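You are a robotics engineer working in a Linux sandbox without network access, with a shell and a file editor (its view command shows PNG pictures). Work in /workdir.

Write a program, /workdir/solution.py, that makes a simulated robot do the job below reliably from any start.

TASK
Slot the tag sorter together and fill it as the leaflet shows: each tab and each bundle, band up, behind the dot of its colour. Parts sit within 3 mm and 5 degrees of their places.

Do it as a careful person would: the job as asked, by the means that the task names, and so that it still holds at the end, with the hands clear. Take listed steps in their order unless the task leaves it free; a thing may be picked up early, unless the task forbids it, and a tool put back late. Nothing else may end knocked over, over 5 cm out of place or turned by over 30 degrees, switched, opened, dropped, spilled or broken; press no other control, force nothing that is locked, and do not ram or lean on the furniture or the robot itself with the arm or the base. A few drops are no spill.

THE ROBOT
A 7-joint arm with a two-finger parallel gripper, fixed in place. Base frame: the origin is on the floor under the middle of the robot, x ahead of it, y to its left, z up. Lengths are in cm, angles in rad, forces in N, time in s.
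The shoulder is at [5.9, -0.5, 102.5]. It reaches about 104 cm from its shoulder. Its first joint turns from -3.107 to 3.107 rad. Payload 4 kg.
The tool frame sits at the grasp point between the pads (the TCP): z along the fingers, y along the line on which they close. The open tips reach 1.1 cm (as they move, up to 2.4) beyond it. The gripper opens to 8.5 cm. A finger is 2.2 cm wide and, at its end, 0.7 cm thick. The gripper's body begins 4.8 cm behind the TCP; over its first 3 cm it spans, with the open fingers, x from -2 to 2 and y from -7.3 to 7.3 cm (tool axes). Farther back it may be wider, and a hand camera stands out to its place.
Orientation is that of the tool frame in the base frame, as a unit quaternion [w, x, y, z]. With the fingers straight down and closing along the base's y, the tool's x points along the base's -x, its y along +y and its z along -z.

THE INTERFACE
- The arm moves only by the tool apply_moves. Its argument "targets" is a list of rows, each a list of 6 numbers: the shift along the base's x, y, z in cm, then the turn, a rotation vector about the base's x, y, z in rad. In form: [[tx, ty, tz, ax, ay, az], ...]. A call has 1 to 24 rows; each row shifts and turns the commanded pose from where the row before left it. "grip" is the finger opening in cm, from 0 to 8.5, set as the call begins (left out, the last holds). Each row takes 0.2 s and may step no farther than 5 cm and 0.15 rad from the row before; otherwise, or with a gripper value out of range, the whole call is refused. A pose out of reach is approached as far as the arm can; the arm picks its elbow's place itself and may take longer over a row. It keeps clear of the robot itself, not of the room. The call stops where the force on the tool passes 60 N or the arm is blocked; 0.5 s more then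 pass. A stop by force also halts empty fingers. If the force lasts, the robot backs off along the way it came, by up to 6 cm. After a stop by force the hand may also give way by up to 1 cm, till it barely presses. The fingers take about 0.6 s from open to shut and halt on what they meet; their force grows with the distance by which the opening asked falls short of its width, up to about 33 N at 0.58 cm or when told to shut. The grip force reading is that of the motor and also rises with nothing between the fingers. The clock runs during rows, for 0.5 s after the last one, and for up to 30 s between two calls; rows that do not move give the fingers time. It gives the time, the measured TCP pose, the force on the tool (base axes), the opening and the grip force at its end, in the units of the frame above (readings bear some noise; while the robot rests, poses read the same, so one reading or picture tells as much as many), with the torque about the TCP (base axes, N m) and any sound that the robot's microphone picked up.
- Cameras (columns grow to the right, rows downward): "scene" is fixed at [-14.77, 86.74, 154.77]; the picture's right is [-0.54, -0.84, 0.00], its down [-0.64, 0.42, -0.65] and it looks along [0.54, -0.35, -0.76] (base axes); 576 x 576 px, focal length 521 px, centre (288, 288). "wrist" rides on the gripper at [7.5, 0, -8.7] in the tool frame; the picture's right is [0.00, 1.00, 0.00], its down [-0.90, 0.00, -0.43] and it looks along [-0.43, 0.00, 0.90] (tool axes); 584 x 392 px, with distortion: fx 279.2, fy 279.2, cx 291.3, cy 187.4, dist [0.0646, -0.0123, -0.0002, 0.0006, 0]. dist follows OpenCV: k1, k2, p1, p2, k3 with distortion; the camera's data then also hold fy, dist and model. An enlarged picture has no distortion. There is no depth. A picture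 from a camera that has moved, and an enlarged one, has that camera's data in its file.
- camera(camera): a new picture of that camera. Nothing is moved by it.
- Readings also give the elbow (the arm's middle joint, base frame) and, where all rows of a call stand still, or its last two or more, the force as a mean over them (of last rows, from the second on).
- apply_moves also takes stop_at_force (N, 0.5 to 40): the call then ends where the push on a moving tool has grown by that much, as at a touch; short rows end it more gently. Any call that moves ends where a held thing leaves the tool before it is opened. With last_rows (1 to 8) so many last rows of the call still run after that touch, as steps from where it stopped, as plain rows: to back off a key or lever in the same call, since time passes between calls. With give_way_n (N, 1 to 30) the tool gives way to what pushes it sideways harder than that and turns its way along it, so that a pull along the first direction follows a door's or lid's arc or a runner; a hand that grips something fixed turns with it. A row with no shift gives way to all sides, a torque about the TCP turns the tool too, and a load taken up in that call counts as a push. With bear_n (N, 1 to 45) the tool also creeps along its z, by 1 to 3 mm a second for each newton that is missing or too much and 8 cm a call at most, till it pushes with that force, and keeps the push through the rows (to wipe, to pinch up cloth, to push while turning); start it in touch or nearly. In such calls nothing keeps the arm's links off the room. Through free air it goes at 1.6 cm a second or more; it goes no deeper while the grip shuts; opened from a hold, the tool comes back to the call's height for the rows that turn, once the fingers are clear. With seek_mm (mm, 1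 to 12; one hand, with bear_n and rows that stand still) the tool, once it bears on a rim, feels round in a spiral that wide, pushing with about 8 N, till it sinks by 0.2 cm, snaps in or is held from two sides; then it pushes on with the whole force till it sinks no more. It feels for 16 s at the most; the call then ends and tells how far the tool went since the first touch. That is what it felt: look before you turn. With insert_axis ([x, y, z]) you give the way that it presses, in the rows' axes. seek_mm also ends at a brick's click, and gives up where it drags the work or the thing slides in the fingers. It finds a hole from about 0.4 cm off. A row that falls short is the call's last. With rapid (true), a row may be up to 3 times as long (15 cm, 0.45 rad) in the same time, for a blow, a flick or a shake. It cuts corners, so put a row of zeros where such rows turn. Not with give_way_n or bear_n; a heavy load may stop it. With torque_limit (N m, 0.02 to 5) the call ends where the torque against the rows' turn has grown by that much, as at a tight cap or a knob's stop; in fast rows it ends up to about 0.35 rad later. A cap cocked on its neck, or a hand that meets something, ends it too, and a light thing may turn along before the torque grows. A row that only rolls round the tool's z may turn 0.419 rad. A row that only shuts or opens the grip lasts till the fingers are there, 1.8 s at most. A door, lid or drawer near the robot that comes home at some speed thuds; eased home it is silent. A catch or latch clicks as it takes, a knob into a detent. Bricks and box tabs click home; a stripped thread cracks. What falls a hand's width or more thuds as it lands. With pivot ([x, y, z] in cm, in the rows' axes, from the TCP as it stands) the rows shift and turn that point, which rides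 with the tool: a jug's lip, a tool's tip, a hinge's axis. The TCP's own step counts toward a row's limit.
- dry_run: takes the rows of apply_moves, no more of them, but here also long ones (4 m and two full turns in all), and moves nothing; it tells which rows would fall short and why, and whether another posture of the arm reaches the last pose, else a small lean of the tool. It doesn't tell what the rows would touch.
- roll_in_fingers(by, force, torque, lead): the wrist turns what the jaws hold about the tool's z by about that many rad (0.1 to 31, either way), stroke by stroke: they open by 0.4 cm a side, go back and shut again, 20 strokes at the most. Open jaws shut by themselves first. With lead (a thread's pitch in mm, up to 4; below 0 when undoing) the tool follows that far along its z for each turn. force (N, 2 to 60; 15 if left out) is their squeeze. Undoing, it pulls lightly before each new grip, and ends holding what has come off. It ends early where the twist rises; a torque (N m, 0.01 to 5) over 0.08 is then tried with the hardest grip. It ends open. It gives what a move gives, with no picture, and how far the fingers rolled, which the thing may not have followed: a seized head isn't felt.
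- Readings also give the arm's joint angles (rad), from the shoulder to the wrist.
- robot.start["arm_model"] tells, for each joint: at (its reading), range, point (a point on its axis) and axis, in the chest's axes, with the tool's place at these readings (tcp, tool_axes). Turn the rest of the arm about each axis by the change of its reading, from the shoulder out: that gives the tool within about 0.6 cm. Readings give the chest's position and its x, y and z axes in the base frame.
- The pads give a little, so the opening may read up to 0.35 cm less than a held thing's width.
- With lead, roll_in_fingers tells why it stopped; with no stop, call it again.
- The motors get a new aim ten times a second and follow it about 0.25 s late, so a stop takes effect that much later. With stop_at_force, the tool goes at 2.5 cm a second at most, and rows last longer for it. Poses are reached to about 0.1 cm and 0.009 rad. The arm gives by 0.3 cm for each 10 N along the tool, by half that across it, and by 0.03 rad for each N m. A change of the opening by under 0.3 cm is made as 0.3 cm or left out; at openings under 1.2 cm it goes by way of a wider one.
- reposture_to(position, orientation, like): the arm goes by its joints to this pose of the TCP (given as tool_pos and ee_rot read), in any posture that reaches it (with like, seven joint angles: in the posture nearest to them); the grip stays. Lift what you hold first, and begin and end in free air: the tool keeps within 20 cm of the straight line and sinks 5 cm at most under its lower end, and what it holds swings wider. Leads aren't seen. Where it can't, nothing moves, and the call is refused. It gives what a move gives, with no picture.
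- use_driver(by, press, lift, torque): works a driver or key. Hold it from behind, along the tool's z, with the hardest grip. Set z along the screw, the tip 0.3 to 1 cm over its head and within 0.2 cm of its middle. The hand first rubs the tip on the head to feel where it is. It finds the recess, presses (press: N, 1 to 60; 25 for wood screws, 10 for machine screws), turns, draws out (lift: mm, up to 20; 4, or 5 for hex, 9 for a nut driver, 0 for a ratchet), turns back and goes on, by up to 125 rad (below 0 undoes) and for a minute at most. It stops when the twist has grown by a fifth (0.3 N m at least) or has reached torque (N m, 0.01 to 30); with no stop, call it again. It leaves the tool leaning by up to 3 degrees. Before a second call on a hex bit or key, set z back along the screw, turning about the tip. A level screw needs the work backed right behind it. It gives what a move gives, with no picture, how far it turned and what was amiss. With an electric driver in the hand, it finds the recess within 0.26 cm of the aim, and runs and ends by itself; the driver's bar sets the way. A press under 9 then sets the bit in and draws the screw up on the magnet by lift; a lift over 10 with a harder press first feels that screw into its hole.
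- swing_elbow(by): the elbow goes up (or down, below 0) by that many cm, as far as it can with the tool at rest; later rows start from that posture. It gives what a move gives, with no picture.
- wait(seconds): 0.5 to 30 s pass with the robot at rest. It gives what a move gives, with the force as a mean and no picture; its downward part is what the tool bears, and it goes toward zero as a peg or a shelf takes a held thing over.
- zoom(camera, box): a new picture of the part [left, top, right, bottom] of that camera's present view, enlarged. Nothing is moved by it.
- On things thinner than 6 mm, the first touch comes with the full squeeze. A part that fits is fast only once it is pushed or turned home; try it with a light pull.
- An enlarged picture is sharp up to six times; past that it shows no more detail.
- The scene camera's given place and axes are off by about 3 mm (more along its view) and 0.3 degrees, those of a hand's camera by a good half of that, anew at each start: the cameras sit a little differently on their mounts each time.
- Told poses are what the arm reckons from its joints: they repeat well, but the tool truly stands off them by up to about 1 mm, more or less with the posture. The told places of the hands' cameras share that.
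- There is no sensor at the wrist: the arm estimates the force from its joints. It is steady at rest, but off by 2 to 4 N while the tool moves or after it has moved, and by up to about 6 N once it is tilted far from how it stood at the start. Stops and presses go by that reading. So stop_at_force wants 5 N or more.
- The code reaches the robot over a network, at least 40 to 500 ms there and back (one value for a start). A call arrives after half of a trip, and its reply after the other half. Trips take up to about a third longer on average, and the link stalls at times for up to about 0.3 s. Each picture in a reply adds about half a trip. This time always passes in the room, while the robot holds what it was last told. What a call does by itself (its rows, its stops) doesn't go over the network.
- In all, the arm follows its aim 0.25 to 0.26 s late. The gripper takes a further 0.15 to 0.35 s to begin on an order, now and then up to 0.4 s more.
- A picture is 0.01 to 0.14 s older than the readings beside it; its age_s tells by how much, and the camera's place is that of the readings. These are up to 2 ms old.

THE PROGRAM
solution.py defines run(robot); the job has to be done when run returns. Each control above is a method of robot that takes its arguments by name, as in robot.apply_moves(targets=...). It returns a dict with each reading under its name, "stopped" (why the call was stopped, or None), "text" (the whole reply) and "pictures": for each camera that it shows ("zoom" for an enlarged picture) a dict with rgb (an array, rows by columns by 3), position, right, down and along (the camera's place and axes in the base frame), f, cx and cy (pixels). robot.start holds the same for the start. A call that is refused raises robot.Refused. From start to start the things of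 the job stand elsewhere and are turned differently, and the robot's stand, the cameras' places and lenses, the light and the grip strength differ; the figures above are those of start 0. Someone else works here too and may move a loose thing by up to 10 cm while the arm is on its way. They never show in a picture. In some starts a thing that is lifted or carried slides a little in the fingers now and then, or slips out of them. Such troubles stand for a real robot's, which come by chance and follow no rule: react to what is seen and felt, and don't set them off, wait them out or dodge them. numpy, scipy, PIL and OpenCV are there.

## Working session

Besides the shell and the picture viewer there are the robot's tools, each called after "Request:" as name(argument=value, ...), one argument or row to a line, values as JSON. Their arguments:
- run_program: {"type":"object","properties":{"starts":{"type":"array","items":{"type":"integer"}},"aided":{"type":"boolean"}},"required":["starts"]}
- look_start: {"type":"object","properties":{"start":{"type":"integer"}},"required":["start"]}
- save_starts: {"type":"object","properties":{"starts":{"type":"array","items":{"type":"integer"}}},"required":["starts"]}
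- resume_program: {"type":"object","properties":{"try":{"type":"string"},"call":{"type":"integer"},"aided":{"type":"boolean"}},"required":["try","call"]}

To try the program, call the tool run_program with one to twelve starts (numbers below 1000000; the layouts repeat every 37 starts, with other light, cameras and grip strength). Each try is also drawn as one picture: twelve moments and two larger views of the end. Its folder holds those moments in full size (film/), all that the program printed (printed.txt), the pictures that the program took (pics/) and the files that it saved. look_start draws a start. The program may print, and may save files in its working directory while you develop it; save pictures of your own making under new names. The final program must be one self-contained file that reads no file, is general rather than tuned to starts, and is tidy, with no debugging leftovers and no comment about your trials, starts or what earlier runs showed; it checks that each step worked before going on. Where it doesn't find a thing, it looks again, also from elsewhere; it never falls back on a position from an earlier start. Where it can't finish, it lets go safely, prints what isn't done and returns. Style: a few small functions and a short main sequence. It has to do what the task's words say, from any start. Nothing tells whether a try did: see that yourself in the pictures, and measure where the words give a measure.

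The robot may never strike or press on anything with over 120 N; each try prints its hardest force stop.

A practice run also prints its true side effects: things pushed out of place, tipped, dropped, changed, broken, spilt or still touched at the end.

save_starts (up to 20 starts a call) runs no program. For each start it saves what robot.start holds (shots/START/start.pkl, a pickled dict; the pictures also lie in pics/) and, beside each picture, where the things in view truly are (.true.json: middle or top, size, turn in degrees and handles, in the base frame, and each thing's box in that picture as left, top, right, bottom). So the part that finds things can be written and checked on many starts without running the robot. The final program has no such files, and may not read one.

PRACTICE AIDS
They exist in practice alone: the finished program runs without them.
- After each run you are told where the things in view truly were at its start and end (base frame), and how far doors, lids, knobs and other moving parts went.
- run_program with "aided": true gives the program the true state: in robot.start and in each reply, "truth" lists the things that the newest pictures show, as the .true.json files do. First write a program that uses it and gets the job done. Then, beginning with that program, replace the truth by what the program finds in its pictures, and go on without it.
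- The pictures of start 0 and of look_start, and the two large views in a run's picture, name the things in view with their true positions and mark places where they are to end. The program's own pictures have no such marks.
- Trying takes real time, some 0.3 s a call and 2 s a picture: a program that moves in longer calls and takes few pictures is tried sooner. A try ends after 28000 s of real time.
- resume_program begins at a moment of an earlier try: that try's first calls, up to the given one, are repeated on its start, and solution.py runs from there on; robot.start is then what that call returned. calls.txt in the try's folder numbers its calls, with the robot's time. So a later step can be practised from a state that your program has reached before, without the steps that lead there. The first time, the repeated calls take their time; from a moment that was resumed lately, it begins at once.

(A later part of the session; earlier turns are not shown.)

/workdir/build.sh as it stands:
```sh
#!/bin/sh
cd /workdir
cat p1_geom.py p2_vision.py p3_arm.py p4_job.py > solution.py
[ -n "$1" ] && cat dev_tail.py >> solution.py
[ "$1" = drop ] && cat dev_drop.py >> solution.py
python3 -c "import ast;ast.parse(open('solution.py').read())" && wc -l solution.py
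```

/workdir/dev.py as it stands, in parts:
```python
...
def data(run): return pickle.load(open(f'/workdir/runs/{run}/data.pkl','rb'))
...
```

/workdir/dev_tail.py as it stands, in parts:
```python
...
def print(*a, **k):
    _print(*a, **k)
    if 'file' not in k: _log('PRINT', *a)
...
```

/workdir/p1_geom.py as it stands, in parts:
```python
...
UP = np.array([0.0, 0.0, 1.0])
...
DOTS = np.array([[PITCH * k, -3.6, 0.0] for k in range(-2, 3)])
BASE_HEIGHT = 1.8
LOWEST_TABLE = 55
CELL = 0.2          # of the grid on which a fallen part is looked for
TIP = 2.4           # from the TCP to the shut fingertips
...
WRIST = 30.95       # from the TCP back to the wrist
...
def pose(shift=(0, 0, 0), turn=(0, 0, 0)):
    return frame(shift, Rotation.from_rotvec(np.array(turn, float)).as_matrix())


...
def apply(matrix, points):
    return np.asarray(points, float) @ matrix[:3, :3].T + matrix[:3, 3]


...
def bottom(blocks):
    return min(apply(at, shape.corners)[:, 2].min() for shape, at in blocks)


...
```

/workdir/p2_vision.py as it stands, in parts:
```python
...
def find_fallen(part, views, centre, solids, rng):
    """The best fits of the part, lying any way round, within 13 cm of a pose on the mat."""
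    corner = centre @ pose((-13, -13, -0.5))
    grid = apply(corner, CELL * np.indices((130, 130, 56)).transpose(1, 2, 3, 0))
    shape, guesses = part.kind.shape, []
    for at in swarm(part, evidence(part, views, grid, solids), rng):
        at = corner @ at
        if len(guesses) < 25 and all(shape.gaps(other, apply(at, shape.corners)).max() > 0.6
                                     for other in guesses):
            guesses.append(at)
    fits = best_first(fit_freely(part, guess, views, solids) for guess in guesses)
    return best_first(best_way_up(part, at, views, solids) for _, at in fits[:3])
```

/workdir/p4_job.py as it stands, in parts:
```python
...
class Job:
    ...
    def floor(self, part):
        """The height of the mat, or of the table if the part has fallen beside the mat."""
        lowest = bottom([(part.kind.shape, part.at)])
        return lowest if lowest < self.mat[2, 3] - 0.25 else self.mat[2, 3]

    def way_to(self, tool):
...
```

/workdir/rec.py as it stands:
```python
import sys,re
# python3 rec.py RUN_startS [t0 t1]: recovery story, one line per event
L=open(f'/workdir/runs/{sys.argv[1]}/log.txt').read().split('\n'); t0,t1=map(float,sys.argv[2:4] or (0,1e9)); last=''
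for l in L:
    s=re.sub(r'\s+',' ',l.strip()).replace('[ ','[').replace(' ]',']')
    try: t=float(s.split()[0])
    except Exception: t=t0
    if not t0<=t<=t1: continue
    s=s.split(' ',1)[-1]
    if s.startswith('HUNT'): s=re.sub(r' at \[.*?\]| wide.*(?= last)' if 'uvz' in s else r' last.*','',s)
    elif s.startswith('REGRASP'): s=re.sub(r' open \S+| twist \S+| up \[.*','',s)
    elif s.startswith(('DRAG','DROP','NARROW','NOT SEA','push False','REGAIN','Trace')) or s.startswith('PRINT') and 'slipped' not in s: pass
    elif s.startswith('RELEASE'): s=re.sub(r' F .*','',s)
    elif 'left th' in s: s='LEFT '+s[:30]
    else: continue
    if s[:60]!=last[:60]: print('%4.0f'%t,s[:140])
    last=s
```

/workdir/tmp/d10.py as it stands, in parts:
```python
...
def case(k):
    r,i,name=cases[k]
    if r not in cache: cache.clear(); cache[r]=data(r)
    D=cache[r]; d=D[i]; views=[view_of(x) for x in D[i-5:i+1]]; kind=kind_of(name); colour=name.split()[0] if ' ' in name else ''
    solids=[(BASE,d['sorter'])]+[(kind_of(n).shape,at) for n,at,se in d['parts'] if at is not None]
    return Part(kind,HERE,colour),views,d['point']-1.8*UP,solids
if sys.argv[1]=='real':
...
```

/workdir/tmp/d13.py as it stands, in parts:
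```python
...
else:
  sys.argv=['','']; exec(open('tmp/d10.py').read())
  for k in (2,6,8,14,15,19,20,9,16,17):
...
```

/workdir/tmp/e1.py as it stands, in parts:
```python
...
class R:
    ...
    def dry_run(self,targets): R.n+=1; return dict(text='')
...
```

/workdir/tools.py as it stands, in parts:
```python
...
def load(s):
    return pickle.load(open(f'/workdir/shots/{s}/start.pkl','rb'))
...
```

View /workdir/tmp/m1.png

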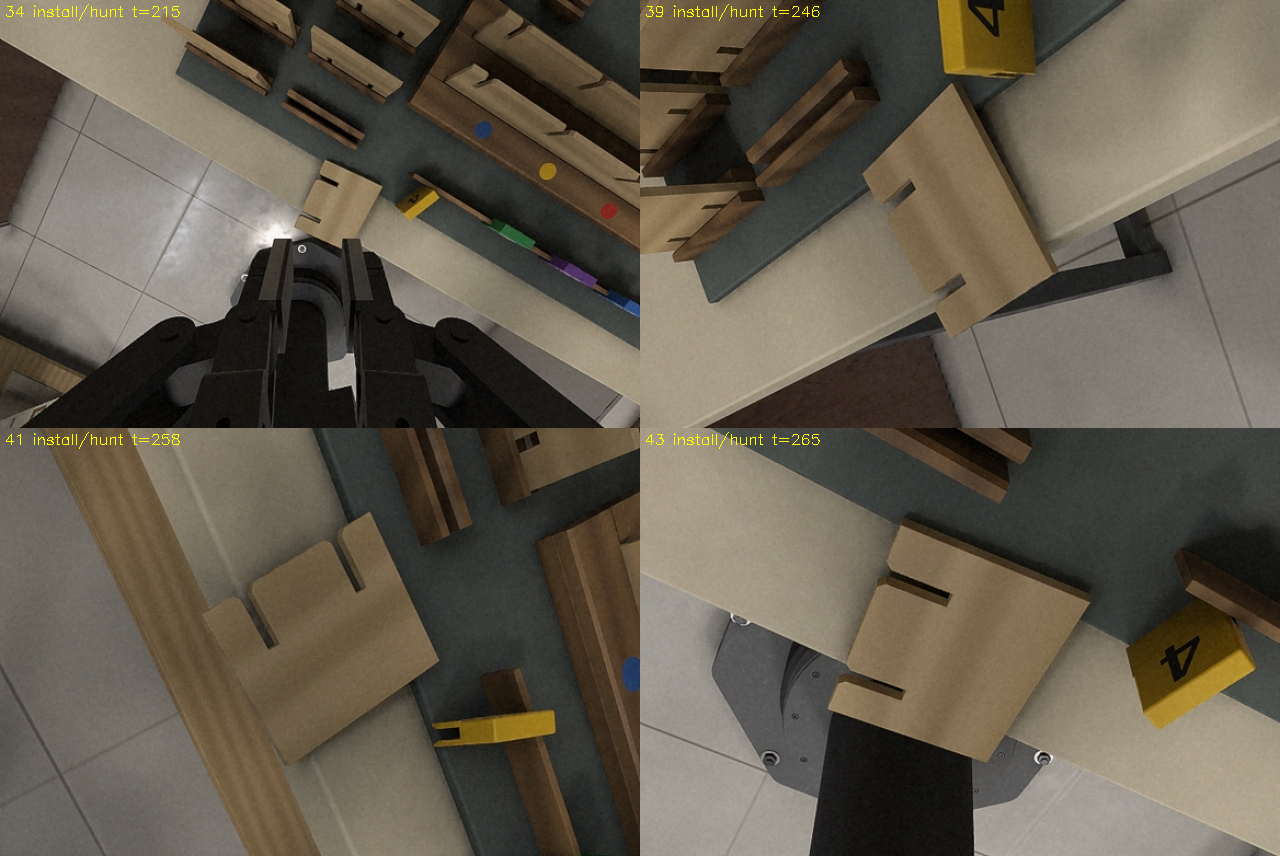

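```bash
cd /workdir && python3 - <<'E'
def sub(f,a,b,n=1):
    s=open(f).read(); assert s.count(a)>=1,(f,a); open(f,'w').write(s.replace(a,b,n))
sub('p4_job.py','''        lowest = bottom([(part.kind.shape, part.at)])
        return lowest if lowest < self.mat[2, 3] - 0.25 else self.mat[2, 3]
''','''        beside = bottom([(part.kind.shape, part.at)]) < self.mat[2, 3] - MAT_HEIGHT / 2
        return self.mat[2, 3] - MAT_HEIGHT * beside
''')
sub('p1_geom.py','''BASE_HEIGHT = 1.8
''','''BASE_HEIGHT = 1.8
MAT_HEIGHT = 0.6
''')
sub('p2_vision.py','''corner = centre @ pose((-13, -13, -0.5))''','''corner = centre @ pose((-13, -13, -MAT_HEIGHT - 0.4))''')
sub('p2_vision.py','(130, 130, 56)','(130, 130, 58)')
sub('tmp/d10.py',"d['point']-1.8*UP","pose(d['point']-1.8*UP)")
E
grep -h "HUNT" runs/021_start27/log.txt | tail -3 | cut -c1-100; python3 tmp/e1.py 021_start27:$(grep "HUNT" runs/021_start27/log.txt | tail -3 | head -1 | sed -E 's/.*pic ([0-9]+).*/\1/'):divider
(python3 tmp/d10.py real 0 1 2 3 4 5 6 7 8 9 10 > tmp/o1 &  python3 tmp/d10.py real 11 12 13 14 15 16 17 18 19 20 21 > tmp/o2; wait); cat tmp/o1 tmp/o2 | sed -E 's/ +/ /g'
```

```text
1975.2   HUNT divider at [-16.96 -15.27] pic 341 -> uvz [-19.8  -15.53  -0.25] up [0.11 0.99 0.01] w
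2032.9   HUNT divider at [-19.8  -15.53] pic 353 -> uvz [-19.8  -15.52  -0.27] up [0.12 0.99 0.01] w
2102.0   HUNT divider at [-17.02 -15.31] pic 365 -> uvz [-19.78 -15.52  -0.26] up [0.12 0.99 0.  ] w
divider    up [0.11 0.99 0.01] uv [-19.8  -15.53  -0.25] w 5.6 open 6.6 tilt 7->0 twist 0.4->2.0 room 0.25 LYING [-24.83  -7.93] 3s
0 divider 30s [0.9 0.77 0.77] err [-0. -0. 0.01] z.z 1.00
1 divider 23s [0.93 0.92 0.92] err [-3.12 -5.78 -2.01] z.z -0.52
2 divider 27s [0.95 0.95 0.91] err [-0. -0. 0.] z.z 1.00
3 divider 49s [0.94 0.94 0.94] err [-0. 0. -0.] z.z 1.00
4 divider 20s [0.94 0.93 0.92] err [0. 0. 0.] z.z 1.00
5 divider 18s [0.92 0.92 0.92] err [0. 0. 0.] z.z 1.00
6 divider 35s [0.9 0.89 0.89] err [ 0. -0. 0.] z.z 1.00
7 divider 19s [0.91 0.91 0.91] err [-3.24 -7.56 -0.04] z.z -0.02
8 blue tab 13s [0.92 0.92 0.91] err [0.02 0. 0.01] z.z 1.00
9 green bundle 42s [0.97 0.97 0.97] err [0. 0. 0.] z.z 1.00
10 yellow bundle 42s [0.93 0.93 0.93] err [ 0. -0. 0.] z.z 1.00
11 divider 52s [0.91 0.91 0.9 ] err [ 0. -0. -0.] z.z 1.00
12 divider 19s [0.95 0.94 0.94] err [ 0.01 0. -0.01] z.z 1.00
13 divider 20s [0.9 0.9 0.89] err [0. 0. 0.] z.z 1.00
14 purple tab 17s [0.9 0.9 0.89] err [ 0. 0. -0.01] z.z 1.00
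15 yellow tab 16s [0.96 0.96 0.96] err [-0.01 0.02 -0.01] z.z 1.00
16 green bundle 34s [0.94 0.94 0.93] err [-0. 0. -0.] z.z 1.00
17 divider 39s [0.92 0.91 0.91] err [-0. 0. 0.] z.z 1.00
18 divider 23s [0.89 0.89 0.89] err [-0. -0. -0.] z.z 1.00
19 red tab 21s [0.92 0.92 0.91] err [ 0. -0. -0.] z.z 1.00
20 yellow tab 19s [0.97 0.97 0.96] err [0. 0.01 0. ] z.z 1.00
21 yellow bundle 35s [0.94 0.94 0.93] err [-0. -0. 0.] z.z 1.00
```

```bash
cd /workdir && ./build.sh drop
```

```text
1645 solution.py
```

Request:
run_program(
  starts=[27,30,31,32,33,35],
  aided=true,
)

```text
start 27: the program crashed; ended at 1414 s after 914 calls; force stops 0; side effects: none; picture: runs/022_start27/film.png
truly, at the start (base frame, cm): long wall middle [50.5, 48.4, 77.1], turned -45.0 degrees; long wall middle [53.4, 51.3, 77.1], turned -45.0 degrees; divider middle [20.6, 53.6, 77.4], turned -45.0 degrees; divider middle [14.5, 59.8, 77.4], turned -45.0 degrees; divider middle [23.7, 56.7, 77.4], turned -45.0 degrees; divider middle [17.6, 62.9, 77.4], turned -45.0 degrees; divider middle [26.9, 59.8, 77.4], turned -45.0 degrees; divider middle [20.7, 66.0, 77.4], turned -45.0 degrees; blue size tab middle [42.8, 31.5, 76.6], turned -45.0 degrees; blue tag bundle middle [66.0, 16.1, 79.1], turned -45.0 degrees; yellow size tab middle [26.6, 45.0, 76.2], turned 26.0 degrees; yellow tag bundle middle [70.0, 20.1, 79.1], turned -45.0 degrees; red size tab middle [47.4, 26.9, 76.6], turned -45.0 degrees; red tag bundle middle [62.1, 12.2, 79.1], turned -45.0 degrees; green size tab middle [33.6, 40.7, 76.6], turned -45.0 degrees; green tag bundle middle [60.0, 22.2, 79.1], turned -45.0 degrees
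truly, at the end (base frame, cm): long wall middle [43.6, 41.5, 78.1], turned -45.0 degrees; long wall middle [46.2, 44.1, 78.1], turned -45.0 degrees; divider middle [33.2, 54.5, 79.2], turned 45.0 degrees; divider middle [37.9, 49.8, 79.2], turned -135.0 degrees; divider middle [51.9, 35.8, 79.2], turned -135.0 degrees; divider middle [47.2, 40.5, 79.2], turned -135.0 degrees; divider middle [56.6, 31.2, 79.2], turned -135.0 degrees; blue size tab middle [40.4, 36.3, 76.2], turned -42.0 degrees; blue tag bundle middle [66.0, 16.1, 79.1], turned -45.0 degrees; yellow size tab middle [26.6, 45.0, 76.2], turned 26.0 degrees; yellow tag bundle middle [70.0, 20.1, 79.1], turned -45.0 degrees; red size tab middle [47.4, 26.9, 76.6], turned -45.0 degrees; red tag bundle middle [62.1, 12.2, 79.1], turned -45.0 degrees; green size tab middle [33.6, 40.7, 76.6], turned -45.0 degrees; green tag bundle middle [60.0, 22.2, 79.1], turned -45.0 degrees; purple size tab middle [38.1, 36.0, 76.6], turned -45.0 degrees
divider: it slipped out of the fingers
divider: it slipped out of the fingers
divider: it slipped out of the fingers
blue tab: it slipped out of the fingers
red tab: the arm does not get there
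red tab: the arm does not get there
Stopped: the arm does not get there
Traceback (most recent call last):
  File "solution.py", line 1606, in run
    try: _run(robot)
         ~~~~^^^^^^^
  File "solution.py", line 1508, in run
    job.withdraw()
    ~~~~~~~~~~~~^^
  File "solution.py", line 1493, in withdraw
    self.rise(self.overhead + 8)
    ~~~~~~~~~^^^^^^^^^^^^^^^^^^^
  File "solution.py", line 915, in rise
    self.arm.move(self.arm.leaned(raised(self.arm.aim, missing)))
    ~~~~~~~~~~~~~^^^^^^^^^^^^^^^^^^^^^^^^^^^^^^^^^^^^^^^^^^^^^^^^
  File "solution.py", line 1527, in g
    try: r = f(self, *a, **k)
             ~^^^^^^^^^^^^^^^
  File "solution.py", line 820, in move
    raise Trouble("the arm does not get there")
<run_path>.Trouble: the arm does not get there

start 30: the program ran to its end; ended at 2632 s after 1472 calls; force stops 0; side effects: none; picture: runs/022_start30/film.png
truly, at the start (base frame, cm): long wall middle [47.0, 44.9, 77.1], turned -45.0 degrees; long wall middle [49.8, 47.7, 77.1], turned -45.0 degrees; divider middle [17.1, 50.1, 77.4], turned -45.0 degrees; divider middle [10.9, 56.2, 77.4], turned -45.0 degrees; divider middle [20.2, 53.2, 77.4], turned -45.0 degrees; divider middle [14.1, 59.3, 77.4], turned -45.0 degrees; divider middle [23.3, 56.3, 77.4], turned -45.0 degrees; divider middle [17.2, 62.4, 77.4], turned -45.0 degrees; blue size tab middle [39.2, 27.9, 76.6], turned -45.0 degrees; blue tag bundle middle [62.5, 12.6, 79.1], turned -45.0 degrees; yellow size tab middle [25.4, 41.7, 76.6], turned -45.0 degrees; yellow tag bundle middle [66.5, 16.6, 79.1], turned -45.0 degrees; red size tab middle [45.5, 24.4, 76.2], turned -59.0 degrees; red tag bundle middle [58.5, 8.6, 79.1], turned -45.0 degrees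; green size tab middle [32.0, 37.6, 76.2], turned 86.0 degrees; green tag bundle middle [56.4, 18.7, 79.1], turned -45.0 degrees
truly, at the end (base frame, cm): long wall middle [40.0, 37.9, 78.1], turned -45.0 degrees; long wall middle [42.7, 40.6, 78.1], turned -45.0 degrees; divider middle [29.6, 50.9, 79.2], turned -135.0 degrees; divider middle [39.0, 41.6, 79.2], turned -135.0 degrees; divider middle [33.0, 47.8, 78.8], turned -45.0 degrees; divider middle [48.3, 32.3, 79.2], turned -135.0 degrees; divider middle [43.7, 36.9, 79.2], turned -135.0 degrees; divider middle [53.0, 27.6, 79.2], turned -135.0 degrees; blue size tab middle [39.2, 27.9, 76.6], turned -45.0 degrees; blue tag bundle middle [62.5, 12.6, 79.1], turned -45.0 degrees; yellow size tab middle [25.4, 41.7, 76.6], turned -45.0 degrees; yellow tag bundle middle [66.5, 16.6, 79.1], turned -45.0 degrees; red size tab middle [45.5, 24.4, 76.2], turned -59.0 degrees; red tag bundle middle [58.5, 8.6, 79.1], turned -45.0 degrees; green size tab middle [32.0, 37.6, 76.2], turned 86.0 degrees; green tag bundle middle [56.4, 18.7, 79.1], turned -45.0 degrees
divider: it slipped out of the fingers
divider: the fingers did not close on its faces
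divider: the fingers cannot get at it
divider: it slipped out of the fingers
divider: it slipped out of the fingers
divider: the fingers did not close on its faces
divider: the fingers cannot get at it
divider: the fingers did not close on its faces
divider: the fingers cannot get at it
divider: the fingers did not close on its faces
divider: the fingers cannot get at it
divider: the fingers did not close on its faces
divider: the fingers cannot get at it
divider: the fingers did not close on its faces
Stopped: gave up on the divider
Not in place: divider, blue tab, yellow tab, red tab, green tab, purple tab, blue bundle, yellow bundle, red bundle, green bundle, purple bundle

start 31: the program ran to its end; ended at 2608 s after 1523 calls; force stops 0; side effects: none; picture: runs/022_start31/film.png
truly, at the start (base frame, cm): long wall middle [43.5, 48.4, 77.1], turned -45.0 degrees; long wall middle [46.3, 51.3, 77.1], turned -45.0 degrees; divider middle [13.6, 53.6, 77.4], turned -45.0 degrees; divider middle [7.4, 59.8, 77.4], turned -45.0 degrees; divider middle [16.7, 56.7, 77.4], turned -45.0 degrees; divider middle [10.5, 62.9, 77.4], turned -45.0 degrees; divider middle [19.8, 59.8, 77.4], turned -45.0 degrees; divider middle [13.6, 66.0, 77.4], turned -45.0 degrees; blue size tab middle [35.7, 31.5, 76.6], turned -45.0 degrees; blue tag bundle middle [59.0, 16.1, 79.1], turned -45.0 degrees; yellow size tab middle [21.9, 45.3, 76.6], turned -45.0 degrees; yellow tag bundle middle [62.9, 20.1, 79.1], turned -45.0 degrees; red size tab middle [40.0, 29.3, 76.2], turned -63.0 degrees; red tag bundle middle [55.0, 12.2, 79.1], turned -45.0 degrees; green size tab middle [28.8, 39.8, 76.2], turned -46.0 degrees; green tag bundle middle [52.9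, 22.2, 79.1], turned -45.0 degrees
truly, at the end (base frame, cm): long wall middle [36.6, 41.8, 78.1], turned -45.0 degrees; long wall middle [39.3, 44.5, 78.1], turned -45.0 degrees; divider middle [26.4, 54.9, 79.2], turned -135.0 degrees; divider middle [35.7, 45.5, 79.2], turned 45.0 degrees; divider middle [20.4, 58.3, 75.9], turned -45.0 degrees; divider middle [44.9, 36.1, 79.2], turned -135.0 degrees; divider middle [40.3, 40.8, 79.2], turned -135.0 degrees; divider middle [49.6, 31.5, 79.2], turned -135.0 degrees; blue size tab middle [35.7, 31.7, 76.6], turned -45.0 degrees; blue tag bundle middle [58.9, 16.3, 79.1], turned -45.0 degrees; yellow size tab middle [22.0, 45.6, 76.6], turned -45.0 degrees; yellow tag bundle middle [62.9, 20.2, 79.1], turned -45.0 degrees; red size tab middle [40.0, 29.6, 76.2], turned -64.0 degrees; red tag bundle middle [54.9, 12.3, 79.1], turned -45.0 degrees; green size tab middle [28.9, 40.1, 76.2], turned -46.0 degrees; green tag bundle middle [52.8, 22.4, 79.1], turned -45.0 degrees
wall: it jams in its seat
divider: it slipped out of the fingers
divider: the fingers cannot get at it
divider: the fingers cannot get at it
divider: it slipped out of the fingers
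divider: the fingers cannot get at it
divider: the fingers cannot get at it
divider: the fingers cannot get at it
divider: the fingers cannot get at it
divider: the fingers cannot get at it
divider: the fingers cannot get at it
divider: the fingers cannot get at it
divider: the fingers cannot get at it
divider: the fingers cannot get at it
Stopped: gave up on the divider
Not in place: divider, blue tab, yellow tab, red tab, green tab, purple tab, blue bundle, yellow bundle, red bundle, green bundle, purple bundle

start 32: the program ran to its end; ended at 1 s after 1 calls; force stops 0; side effects: none; picture: runs/022_start32/film.png
truly, at the start (base frame, cm): long wall middle [43.5, 48.4, 77.1], turned -45.0 degrees; long wall middle [46.3, 51.3, 77.1], turned -45.0 degrees; divider middle [13.6, 53.6, 77.4], turned -45.0 degrees; divider middle [7.4, 59.8, 77.4], turned -45.0 degrees; divider middle [16.7, 56.7, 77.4], turned -45.0 degrees; divider middle [10.5, 62.9, 77.4], turned -45.0 degrees; divider middle [19.8, 59.8, 77.4], turned -45.0 degrees; divider middle [13.6, 66.0, 77.4], turned -45.0 degrees; blue size tab middle [35.6, 33.7, 76.2], turned -65.0 degrees; blue tag bundle middle [59.0, 16.1, 79.1], turned -45.0 degrees; yellow size tab middle [21.9, 45.3, 76.6], turned -45.0 degrees; yellow tag bundle middle [62.9, 20.1, 79.1], turned -45.0 degrees; red size tab middle [40.3, 26.9, 76.6], turned -45.0 degrees; red tag bundle middle [55.0, 12.2, 79.1], turned -45.0 degrees; green size tab middle [26.5, 40.7, 76.6], turned -45.0 degrees; green tag bundle middle [52.9, 22.2, 79.1], turned -45.0 degrees
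truly, at the end (base frame, cm): long wall middle [43.5, 48.4, 77.1], turned -45.0 degrees; long wall middle [46.3, 51.3, 77.1], turned -45.0 degrees; divider middle [13.6, 53.6, 77.4], turned -45.0 degrees; divider middle [7.4, 59.8, 77.4], turned -45.0 degrees; divider middle [16.7, 56.7, 77.4], turned -45.0 degrees; divider middle [10.5, 62.9, 77.4], turned -45.0 degrees; divider middle [19.8, 59.8, 77.4], turned -45.0 degrees; divider middle [13.6, 66.0, 77.4], turned -45.0 degrees; blue size tab middle [35.6, 33.7, 76.2], turned -65.0 degrees; blue tag bundle middle [59.0, 16.1, 79.1], turned -45.0 degrees; yellow size tab middle [21.9, 45.3, 76.6], turned -45.0 degrees; yellow tag bundle middle [62.9, 20.1, 79.1], turned -45.0 degrees; red size tab middle [40.3, 26.9, 76.6], turned -45.0 degrees; red tag bundle middle [55.0, 12.2, 79.1], turned -45.0 degrees; green size tab middle [26.5, 40.7, 76.6], turned -45.0 degrees; green tag bundle middle [52.9, 22.2, 79.1], turned -45.0 degrees
Stopped: the arm was stopped: stopped in row 2: the arm was blocked (arm near the robot's body); the commanded pose is now the measured one
Not in place: anything

start 33: the program ran to its end; ended at 2682 s after 1391 calls; force stops 0; side effects: none; picture: runs/022_start33/film.png
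truly, at the start (base frame, cm): long wall middle [47.0, 44.9, 77.1], turned -45.0 degrees; long wall middle [49.8, 47.7, 77.1], turned -45.0 degrees; divider middle [17.1, 50.1, 77.4], turned -45.0 degrees; divider middle [10.9, 56.2, 77.4], turned -45.0 degrees; divider middle [20.2, 53.2, 77.4], turned -45.0 degrees; divider middle [14.1, 59.3, 77.4], turned -45.0 degrees; divider middle [23.3, 56.3, 77.4], turned -45.0 degrees; divider middle [17.2, 62.4, 77.4], turned -45.0 degrees; blue size tab middle [39.2, 27.9, 76.6], turned -45.0 degrees; blue tag bundle middle [62.5, 12.6, 79.1], turned -45.0 degrees; yellow size tab middle [25.4, 41.7, 76.6], turned -45.0 degrees; yellow tag bundle middle [66.5, 16.6, 79.1], turned -45.0 degrees; red size tab middle [43.8, 23.3, 76.6], turned -45.0 degrees; red tag bundle middle [58.5, 8.6, 79.1], turned -45.0 degrees; green size tab middle [30.0, 37.1, 76.6], turned -45.0 degrees; green tag bundle middle [56.4, 18.7, 79.1], turned -45.0 degrees
truly, at the end (base frame, cm): long wall middle [40.0, 37.9, 78.1], turned -45.0 degrees; long wall middle [42.8, 40.6, 78.1], turned -45.0 degrees; divider middle [29.7, 50.9, 79.2], turned -135.0 degrees; divider middle [39.1, 41.6, 79.2], turned -135.0 degrees; divider middle [34.4, 46.2, 79.2], turned -135.0 degrees; divider middle [48.4, 32.3, 79.2], turned -135.0 degrees; divider middle [43.8, 36.9, 79.2], turned -135.0 degrees; divider middle [53.1, 27.6, 79.2], turned 44.0 degrees; blue size tab middle [30.7, 47.3, 80.8], turned -45.0 degrees; blue tag bundle middle [32.0, 48.5, 80.9], turned -45.0 degrees; yellow size tab middle [35.4, 42.6, 80.8], turned -45.0 degrees; yellow tag bundle middle [36.7, 43.9, 80.9], turned -45.0 degrees; red size tab middle [40.1, 37.9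, 80.8], turned -45.0 degrees; red tag bundle middle [41.4, 39.3, 80.9], turned -45.0 degrees; green size tab middle [44.7, 33.2, 80.8], turned -45.0 degrees; green tag bundle middle [46.1, 34.5, 80.9], turned -45.0 degrees
divider: it slipped out of the fingers
divider: it slipped out of the fingers
divider: the fingers cannot get at it
divider: it slipped out of the fingers
yellow tab: it slipped out of the fingers
purple bundle: it slipped out of the fingers
purple bundle: the fingers cannot get at it
The sorter is built and filled.

start 35: the program ran to its end; ended at 1724 s after 1083 calls; force stops 0; side effects: none; picture: runs/022_start35/film.png
truly, at the start (base frame, cm): long wall middle [50.5, 55.5, 77.1], turned -45.0 degrees; long wall middle [53.4, 58.3, 77.1], turned -45.0 degrees; divider middle [20.6, 60.7, 77.4], turned -45.0 degrees; divider middle [14.5, 66.8, 77.4], turned -45.0 degrees; divider middle [23.7, 63.8, 77.4], turned -45.0 degrees; divider middle [17.6, 69.9, 77.4], turned -45.0 degrees; divider middle [26.9, 66.9, 77.4], turned -45.0 degrees; divider middle [20.7, 73.0, 77.4], turned -45.0 degrees; blue size tab middle [42.8, 38.5, 76.6], turned -45.0 degrees; blue tag bundle middle [66.0, 23.2, 79.1], turned -45.0 degrees; yellow size tab middle [29.0, 52.3, 76.6], turned -45.0 degrees; yellow tag bundle middle [70.0, 27.2, 79.1], turned -45.0 degrees; red size tab middle [47.4, 34.0, 76.6], turned -45.0 degrees; red tag bundle middle [62.1, 19.2, 79.1], turned -45.0 degrees; green size tab middle [33.6, 47.7, 76.6], turned -45.0 degrees; green tag bundle middle [60.0, 29.3, 79.1], turned -45.0 degrees
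truly, at the end (base frame, cm): long wall middle [43.6, 48.6, 78.1], turned -45.0 degrees; long wall middle [46.3, 51.3, 78.1], turned -45.0 degrees; divider middle [33.3, 61.6, 79.2], turned -135.0 degrees; divider middle [42.6, 52.3, 79.2], turned -135.0 degrees; divider middle [37.9, 56.9, 79.2], turned -135.0 degrees; divider middle [51.9, 42.9, 79.2], turned -135.0 degrees; divider middle [47.2, 47.6, 79.2], turned -135.0 degrees; divider middle [30.6, 69.1, 74.8], turned -57.0 degrees; blue size tab middle [42.8, 38.6, 76.6], turned -45.0 degrees; blue tag bundle middle [66.0, 23.2, 79.1], turned -45.0 degrees; yellow size tab middle [29.0, 52.3, 76.6], turned -45.0 degrees; yellow tag bundle middle [70.0, 27.2, 79.1], turned -45.0 degrees; red size tab middle [47.4, 34.0, 76.6], turned -45.0 degrees; red tag bundle middle [62.1, 19.3, 79.1], turned -45.0 degrees; green size tab middle [33.6, 47.7, 76.6], turned -45.0 degrees; green tag bundle middle [60.0, 29.3, 79.1], turned -45.0 degrees
divider: it slipped out of the fingers
divider: the fingers cannot get at it
divider: the fingers cannot get at it
divider: the fingers cannot get at it
divider: the fingers cannot get at it
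divider: the fingers cannot get at it
divider: the fingers cannot get at it
divider: the fingers cannot get at it
divider: the fingers cannot get at it
divider: the fingers cannot get at it
divider: the fingers cannot get at it
Stopped: gave up on the divider
Not in place: divider, blue tab, yellow tab, red tab, green tab, purple tab, blue bundle, yellow bundle, red bundle, green bundle, purple bundle
```

```bash
cd /workdir && cat runs/022_start32/log.txt | cut -c1-300; python3 - <<'E'
import pickle,numpy as np,glob
for s in range(40):
    try: d=pickle.load(open(f'/workdir/shots/{s}/start.pkl','rb'))
    except Exception as e: continue
    q=np.array(d['joint angles'])
    if s in (0,1,2,32) or abs(q[2])>1.2 or d['elbow'][2]<135 or np.hypot(d['tool_pos'][0]-5.9,d['tool_pos'][1])<34: print(s,d['tool_pos'],np.round(d['ee_rot'],2),q,d['elbow'])
E
awk '($1>=50 && $1<=260)' runs/022_start31/log.txt | grep -v "dry no\|trim" | sed -E 's/ +/ /g; s/stopped in row [0-9]+: the force on the tool/STOP/; s/wide.*//' | cut -c1-140 | head -70
```

```text
   0.9    rows ['prepare', 'move'] stopped in row 2: the arm was blocked (a  left [ 0.02  0.02 -0.02] F [-1.4, 0.7, 1.5] w 2.19 q [1.403, 0.223, -0.525, 1.557, 0.113, 1.391, 1.187] elbow [8.1, 8.79, 143.61] tcp [-3.61, 37.44, 107.06] 2: the arm was blocked (arm near the robot's body); the commanded 
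   0.9  PRINT Stopped: the arm was stopped: stopped in row 2: the arm was blocked (arm near the robot's body); the commanded pose is now the measured one
   0.9  PRINT Not in place: anything
   0.9  cpu 0 s, 0 pictures
0 [43.03, 14.37, 99.03] [0. 0. 1. 0.] [-0.236  0.379 -0.826  1.712  0.298  1.18   2.471] [20.51, -4.21, 141.79]
1 [43.37, 32.74, 98.88] [ 0. -0.  1.  0.] [ 0.696  0.49  -0.033  1.396  0.017  1.255  2.412] [21.6, 12.3, 139.59]
2 [32.42, 32.59, 98.86] [0. 0. 1. 0.] [ 0.866  0.319 -0.028  1.665  0.009  1.159  2.244] [14.99, 9.7, 142.41]
7 [55.19, -1.46, 101.39] [0. 0. 1. 0.] [-0.62   0.723 -1.164  1.333  0.656  1.492  2.653] [27.79, -16.71, 134.4]
19 [48.09, 1.03, 99.34] [0. 0. 1. 0.] [-0.763  0.688 -1.36   1.625  0.682  1.395  2.463] [24.3, -18.9, 135.4]
32 [-3.63, 37.46, 107.08] [0. 0. 1. 0.] [ 1.403  0.223 -0.525  1.557  0.113  1.391  1.204] [8.1, 8.79, 143.61]
 56.2 found wal(0.0,8.0,3.2) wal(0.0,12.0,3.2) div(-24.8,-9.5,3.8) div(-24.8,-5.1,3.8) div(-33.4,-9.5,3.8) div(-24.8,-0.7,3.8) div(-33.4,-5.
 56.2 mount [-0.22 -0.17 -0.07 -0.25 -0.08 0.01] sorter [37.8 42.8 76.19] -44.98 ['blue', 'yellow', 'red', 'green', 'purple'] cast [ 0.03 -0
 56.2 INSTALL wall
 68.6 fit measure pic 15 [ 0.02 -0.01 0.08 -0.3 -0.02 0.02] q 0.96
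 68.6 fit measure pic 15 [ 0. 0. 0.01 -0.47 -0.17 0.03] q 0.96
 77.0 took w 0.41 pitch 0 roll 0.0 truth long wall [-0.04 -0.04 0.13] 0
 82.8 fit see_hold pic 16 [ 0.05 -0.01 0.65 0.03 -0.01 0.01] q 0.92
 82.8 hold truth long wall [-0.13 -0.05 0.23] 0
 82.8 fit track pic 16 [-0.01 0. 0. -0. 0. -0.07] q 0.84
 88.1 rows ['push_home', 'feel'] STOP left [-0.04 0.01 0.81] F [-1.9, 0.6, 1.6] w 0.41
 88.1 push True [ 0.04 0. 0.01 0.27 -0.21 0.13] truth long wall [-0.13 -0. 0.2 ] 0
 94.1 fit track pic 17 [ 0.06 0.04 -0. -0. -0. -0.02] q 0.97
 94.1 fit confirm pic 17 [ 0.03 -0.03 -0. -0.12 0.06 0. ] q 0.95
 94.1 INSTALL wall
 99.9 fit measure pic 19 [ 0.07 -0.03 0.12 0. -0.04 0.06] q 0.89
 99.9 fit measure pic 19 [-0.02 0. 0.01 -0.37 -0.24 0.05] q 0.92
 107.8 took w 0.41 pitch 0 roll 0.0 truth long wall [-0.15 -0.03 0.04] 0
 114.2 fit see_hold pic 20 [ 0.04 -0. 0.59 0.03 -0. 0.05] q 0.92
 114.2 hold truth long wall [-0.11 0.01 0.15] 0
 114.2 fit track pic 20 [-0.11 -0.02 -0. -0. -0. 0.02] q 0.96
 119.5 rows ['push_home', 'feel'] STOP left [-0.03 0. 1.17] F [-0.8, 0.0, 0.7] w 0.41
 123.5 rows ['install', 'push_home'] None left [-0.01 -0.02 0.48] F [-3.3, -2.1, 8.7] w 0.41
 125.8 rows ['push_home', 'feel'] STOP left [ 0.03 -0.03 1.16] F [-0.4, 0.1, 0.9] w 0.41
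 125.8 push False [-0.03 -0.03 0.36 -0.09 -0.18 0.07] truth long wall [-0.17 -0.04 0.24] 1
 128.6 fit see_hold pic 21 [ 0.06 -0. 0.79 0.01 0.4 0.03] q 0.83
 128.6 hold truth long wall [-0.17 0. 0.05] 1
 128.6 fit track pic 21 [ 0.02 0.03 -0. -0. -0. 0.02] q 0.98
 133.8 rows ['push_home', 'feel'] STOP left [-0.02 0.04 1.25] F [-1.2, -0.2, 0.3] w 0.41
 137.8 rows ['install', 'push_home'] None left [-0.08 -0.05 0.46] F [-3.3, -0.3, 8.8] w 0.41
 140.0 rows ['push_home', 'feel'] STOP left [-0.07 -0.01 1.22] F [-0.8, 0.1, 0.3] w 0.41
 140.0 push False [ 0.05 -0. 0.42 -0.12 -0.28 0.08] truth long wall [-0.25 -0.03 0.09] 1
 142.8 fit see_hold pic 22 [ 0.04 0.01 0.74 -0.04 0.16 -0.13] q 0.92
 142.8 hold truth long wall [-0.22 -0.06 0.06] 2
 142.8 fit track pic 22 [-0.01 0. -0. -0. -0. -0.03] q 0.97
 148.0 rows ['push_home', 'feel'] STOP left [ 0.05 -0.08 1.32] F [-0.7, 0.0, 1.0] w 0.41
 152.0 rows ['install', 'push_home'] None left [-0.03 -0.04 0.49] F [-2.4, -2.0, 9.5] w 0.41
 154.3 rows ['push_home', 'feel'] STOP left [ 0.03 -0.09 1.3 ] F [0.7, 1.6, 1.4] w 0.41
 154.3 push False [-0.05 -0.08 0.5 -0.35 0.04 0.08] truth long wall [-0.22 -0.11 0.1 ] 1
 157.0 fit see_hold pic 23 [ 0.02 0. 0.74 -0.02 -0.19 -0.01] q 0.91
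 157.0 hold truth long wall [-0.24 0.01 0.08] 1
 157.0 fit track pic 23 [ 0.03 0.03 -0. -0. -0. -0.04] q 0.98
 161.3 rows ['push_home', 'feel'] STOP left [0.06 0.1 1.33] F [0.7, 0.3, 0.3] w 0.41
 165.4 rows ['install', 'push_home'] None left [-0.02 -0.04 0.5 ] F [-1.6, -1.8, 8.9] w 0.41
 167.6 rows ['push_home', 'feel'] STOP left [-0.01 0.05 1.32] F [-1.3, -0.5, 0.4] w 0.41
 167.6 push False [-0. 0.05 0.52 0.05 0.03 0.11] truth long wall [-0.24 -0.02 0.09] 1
 170.4 fit see_hold pic 24 [ 0.02 -0.01 0.78 0.01 -0.44 0.11] q 0.91
 170.4 hold truth long wall [-0.3 -0.07 0. ] 1
 170.4 fit track pic 24 [-0.02 0.01 -0. -0. -0. 0.07] q 0.99
 174.7 rows ['push_home', 'feel'] STOP left [0.01 0. 1.36] F [-1.6, 0.4, 2.0] w 0.41
 178.8 rows ['install', 'push_home'] None left [-0.04 -0.02 0.48] F [-3.3, -2.0, 10.2] w 0.41
 180.9 rows ['push_home', 'feel'] STOP left [-0.03 -0.02 1.34] F [-1.2, 0.8, 1.4] w 0.41
 180.9 push False [ 0.03 -0.02 0.54 -0.02 -0.2 0.15] truth long wall [-0.31 -0.03 -0.03] 1
 183.7 fit see_hold pic 25 [ 0. 0. 0.71 -0.03 -0.42 -0.08] q 0.95
 183.7 hold truth long wall [-0.35 -0.05 -0.03] 1
 183.7 fit track pic 25 [-0. 0.03 -0. -0. -0. -0.01] q 0.97
 188.0 rows ['push_home', 'feel'] STOP left [ 0.03 -0.01 1.4 ] F [-0.4, 0.6, 1.3] w 0.41
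 192.0 rows ['install', 'push_home'] None left [-0.01 -0.01 0.5 ] F [-2.4, -1.8, 9.5] w 0.41
 194.2 rows ['push_home', 'feel'] STOP left [ 0.01 -0.03 1.4 ] F [-0.7, 0.2, 0.8] w 0.41
 194.2 push False [ 0.01 -0.03 0.6 -0. 0.14 0.09] truth long wall [-0.33 -0.07 0.01] 1
 194.2 PRINT wall: it jams in its seat
 194.2 PUT_BACK wall
 201.2 rows ['put_back', 'feel'] None left [ 0.03 -0.02 0.53] F [-0.5, -1.4, 7.9] w 0.41
```

```bash
cd /workdir && python3 rec.py 022_start27 | sed -E 's/ last.*//; s/pic [0-9]+ //' | cut -c1-110; awk '($1>=1385)' runs/022_start27/log.txt | grep -v "dry no\|trim" | sed -E 's/ +/ /g; s/out of reach, approached as far as the arm can://' | cut -c1-170 | head -12; python3 - <<'E'
import cv2,numpy as np
a=cv2.imread('/workdir/shots/32/pics/000_scene.png'); b=cv2.imread('/workdir/shots/32/pics/000_wrist.png')
import glob
if a is None: print(glob.glob('/workdir/shots/32/*')+glob.glob('/workdir/shots/32/*/*'))
else: cv2.imwrite('/workdir/tmp/m1.png',a)
E
```

```text
 135 DROP divider at [-23.99 -8.75 11.82]
 204 HUNT divider -> uvz [-23.72 -6.57 2.46] up [0. 0.52 0.85]
 257 DROP divider at [-24.06 -0.48 13.21]
 325 HUNT divider -> uvz [-23.82 -0.76 2.79] up [0. -0. 1.]
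 387 HUNT divider -> uvz [-23.83 -0.73 2.8] up [0. -0.01 1.]
 434 DROP divider at [-23.8 -4.04 13.17]
 503 HUNT divider -> uvz [-29.85 -1.66 3.25] up [0.91 -0.41 0.]
 566 HUNT divider -> uvz [-23.72 -6.58 2.43] up [-0. 0.53 0.85]
 571 REGRASP w 7.0 skew 0.0 tilt 2->30 area 0.63 to uvz [-18. 14. 2.8]
 602 RELEASE truth divider [0.04 0.13 0.06] 0
 704 HUNT divider -> uvz [-17.98 14.01 2.81] up [-0. 0. 1.]
 798 HUNT divider -> uvz [-29.87 -1.67 3.25] up [0.91 -0.41 0.]
 802 REGRASP w 5.6 skew 0.0 tilt 36->30 area 0.97 to uvz [-24.84 -9.54 2.69]
 826 RELEASE truth divider [0. -0.11 0.04] 90
 922 HUNT divider -> uvz [-24.88 -9.49 1.5] up [0.01 -1. -0.]
 928 REGRASP w 7.0 skew 0.0 tilt 15->15 area 0.81 to uvz [-24.84 -9.54 2.14]
 962 RELEASE truth divider [0.02 0.07 -0.06] 90
1023 HUNT divider -> uvz [-24.94 -9.51 1.36] up [-0. -1. -0.]
1028 REGRASP w 7.0 skew 0.0 tilt 45->45 area 0.69 to uvz [-24. 8. 2.8]
1070 RELEASE truth divider [0.1 -0.03 -0.03] 0
1139 HUNT divider -> uvz [-24.02 8.03 2.8] up [0. -0. 1.]
1186 DROP blue tab at [1.28 -7.5 10.76]
1256 HUNT blue tab -> uvz [1.45 -7.86 1.59] up [-0. -0.01 1.]
1270 PRINT red tab: the arm does not get there
1336 HUNT red tab -> uvz [13.04 -9.64 2.] up [0. -0. 1.]
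1399 HUNT red tab -> uvz [13.04 -9.65 2.05] up [-0. -0.01 1.]
1408 PRINT red tab: the arm does not get there
1411 PRINT Stopped: the arm does not get there
1414 Traceback (most recent call
1391.3 rows ['install', 'hunt'] None  row 9 (row 9: joint 4 at its end (1 is at left [-0.57 -1.32 -0.36] F [1.3, -1.0, -2.1] w 3.2
1399.0 HUNT red tab at [13.04 -9.64] pic 205 -> uvz [13.04 -9.65 2.05] up [-0. -0.01 1. ] wide [0.94 0.94 0.94] last [0.7 0.48 0.42 0.49]
1406.2 rows ['take', 'move'] None  row 7 (row 7: joint 6, 7 at its end (1 is left [-1.3 -1.12 3.66] F [-0.5, 3.6, -0.7] w 2.21
1407.0 rows ['take', 'move'] None  row 1 (row 1: joint 6, 7 at its end (1 is left [-1.29 -1.04 3.64] F [-1.2, 2.9, -0.6] w 2.21
1407.7 rows ['take', 'move'] None  row 1 (row 1: joint 6, 7 at its end (1 is left [-1.23 -1. 3.46] F [0.5, 2.3, -1.2] w 2.21
1407.7 PRINT red tab: the arm does not get there
1409.7 rows ['let_go', 'move'] None  row 2 (row 2: joint 6, 7 at its end (1 is left [ 0.07 0.24 -2.42] F [-1.9, 1.5, -2.3] w 3.2
1410.4 rows ['let_go', 'move'] None  row 1 (row 1: joint 6, 7 at its end (1 is left [ 0.06 0.31 -2.06] F [-1.4, 1.4, -3.7] w 3.2
1411.2 rows ['let_go', 'move'] None  row 1 (row 1: joint 6, 7 at its end (1 is left [ 0.11 0.32 -1.73] F [-0.8, 1.7, -4.4] w 3.2
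1411.2 PRINT Stopped: the arm does not get there
1412.0 rows ['move'] None  row 1 (row 1: joint 6, 7 at its end (1 is left [-0.38 0.04 -2.19] F [-0.2, 1.5, -4.4] w 3.2
1412.7 rows ['move'] None  row 1 (row 1: joint 6, 7 at its end (1 is left [-0.25 0.17 -1.68] F [0.2, 0.3, -3.0] w 3.2
```

View /workdir/tmp/m1.png

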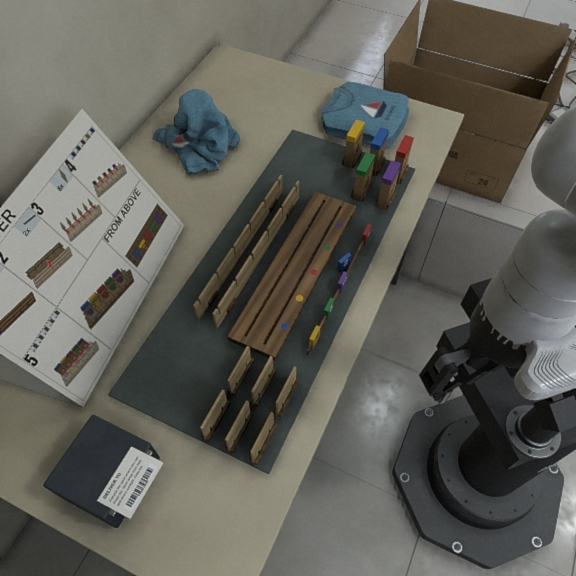

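```bash
cd /workdir; grep -l "near the robot" runs/*/log.txt runs/*/printed.txt 2>/dev/null; awk '($1>=1186 && $1<=1272)' runs/022_start27/log.txt | grep "rows" | sed -E 's/ +/ /g; s/out of reach, approached as far as the arm can://' | cut -c1-130; python3 - <<'E'
exec(open('/workdir/dev.py').read())
D=data('022_start27'); S=np.array([5.9,-.5,102.5])
for i in range(167,184): print(i,D[i]['tag'][-8:],'%.0f'%D[i]['t'],np.array(D[i]['q']),D[i]['elbow'][2],'str %.0f'%np.linalg.norm(apply(D[i]['tool'],-WRIST*UP)-S))
E
```

```text
runs/015_start10/log.txt
runs/022_start32/log.txt
runs/015_start10/printed.txt
runs/022_start32/printed.txt
1241.0 rows ['install', 'hunt'] None  row 6 (row 6: joint 4 at its end (1 is at left [-0.81 0.52 -0.18] F [5.0, 1.5, -2.9] w 2.21
1248.6 rows ['install', 'hunt'] None  row 9 (row 9: joint 4 at its end (1 is at left [-0.41 -1.26 -0.19] F [4.4, -0.1, -3.3] w 2.2
1264.0 rows ['install', 'measure'] None  row 8 (row 8: joint 6, 7 at its end (1 is left [-8.32 0.91 3.01] F [3.4, 0.9, -2.3] w 2.2
1266.0 rows ['install', 'measure'] None  row 1 (row 1: joint 6, 7 at its end (1 is left [-5.58 4.28 3.4 ] F [2.8, 1.5, -2.4] w 2.2
1268.5 rows ['take', 'move'] None  row 1 (row 1: joint 6, 7 at its end (1 is left [-2.96 2.09 3.04] F [2.9, 1.8, -2.6] w 2.21
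1269.2 rows ['take', 'move'] None  row 1 (row 1: joint 6, 7 at its end (1 is left [-2.93 2.03 3.08] F [2.2, 1.7, -2.1] w 2.21
1270.0 rows ['take', 'move'] None  row 1 (row 1: joint 6, 7 at its end (1 is left [-2.8 2.16 2.97] F [2.7, 1.1, -0.7] w 2.21
167 /measure 1176 [ 0.28  0.65 -0.57  1.57  0.39  1.04  1.39] 136.21 str 52
168 all/hunt 1200 [ 0.35  0.54 -0.13  1.62 -0.39  1.07 -0.43] 138.59 str 52
169 all/hunt 1203 [ 0.13  0.25 -0.46  2.31 -0.93  0.26  0.14] 143.3 str 31
170 all/hunt 1206 [ 0.68  0.29 -0.16  1.98  0.08  0.62 -0.06] 142.82 str 41
171 all/hunt 1210 [ 1.15  0.21  0.09  2.34  1.11  0.33 -0.27] 143.59 str 31
172 all/hunt 1213 [ 1.09  0.53 -0.14  1.64  0.54  1.1   0.34] 138.81 str 51
173 all/hunt 1216 [ 0.79  0.79 -0.04  1.05  0.03  1.55 -0.  ] 132.1 str 64
174 all/hunt 1238 [ 0.23  0.63 -0.04  1.61 -0.61  1.19 -0.13] 136.5 str 52
175 all/hunt 1242 [-0.43  0.47 -0.78  2.53 -2.    0.36  1.56] 140.22 str 24
176 all/hunt 1246 [-0.19  0.65 -1.45  2.16 -1.99 -0.83  2.05] 136.4 str 36
177 all/hunt 1250 [ 0.42  0.65 -1.29  2.52 -1.46 -1.23  1.83] 136.38 str 24
178 all/hunt 1253 [ 0.78  0.91 -1.09  1.61 -1.96 -1.7   2.85] 128.8 str 51
179 all/hunt 1256 [ 0.55  1.13 -1.05  0.7  -2.36 -1.96  2.78] 121.09 str 69
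180 /measure 1265 [ 0.13  1.4  -1.95  1.58 -1.64 -2.05  3.06] 110.5 str 52
181 /measure 1267 [ 0.13  1.4  -1.95  1.58 -1.64 -2.05  3.06] 110.49 str 52
182 all/hunt 1278 [-0.47  1.2  -1.69  1.65 -2.23 -1.34  1.57] 118.21 str 50
183 all/hunt 1282 [-0.68  0.92 -1.67  2.34 -1.71 -0.77  0.94] 128.51 str 30
```

```bash
cd /workdir && grep -h -B3 -A3 "near the robot" runs/015_start10/log.txt | sed -E 's/ +/ /g' | cut -c1-330 | head -8; cat > /tmp/test32.py <<'E'
import numpy as np
def run(robot):
    s=robot.start; print(s['tool_pos'],s['joint angles'])
    def go(name,rows,**k):
        print(name,'DRY',robot.dry_run(targets=rows)['text'][:160].replace('\n',' '))
        r=robot.apply_moves(targets=rows,**k); print('   ',r['time_s'],r['stopped'],r['tool_pos'],r['joint angles'])
    go('twist',[[0,0,0,0,0,-0.1]]*6,grip=2.2)
    go('again',[[0,0,0,0,0,-0.1]]*6)
    go('back',[[0,0,0,0,0,0.1]]*3)
    go('out',[[1,2,0,0,0,0]]*4)
    go('twist',[[0,0,0,0,0,-0.1]]*6)
E
cp /tmp/test32.py solution.py
```

```text
 141.0 fit confirm pic 21 [ 0.02 0.04 -0. -0.13 -0.07 -0. ] q 0.95
 141.0 INSTALL divider
 143.9 rows ['measure', 'move'] stopped in row 9: the arm was blocked (a left [ 2.98 -1.07 -0.38] F [0.0, -0.2, 1.4] w 2.0
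 143.9 PRINT divider: the arm was stopped: stopped in row 9: the arm was blocked (arm near the robot's body); the commanded pose is now the measured one
 146.1 INSTALL divider
 151.2 fit measure pic 23 [-0.02 0.04 0.03 -0.62 0.02 -0.11] q 1.00
 151.2 fit measure pic 23 [-0. 0.01 0.02 0.29 -0.13 0.34] q 1.00
```

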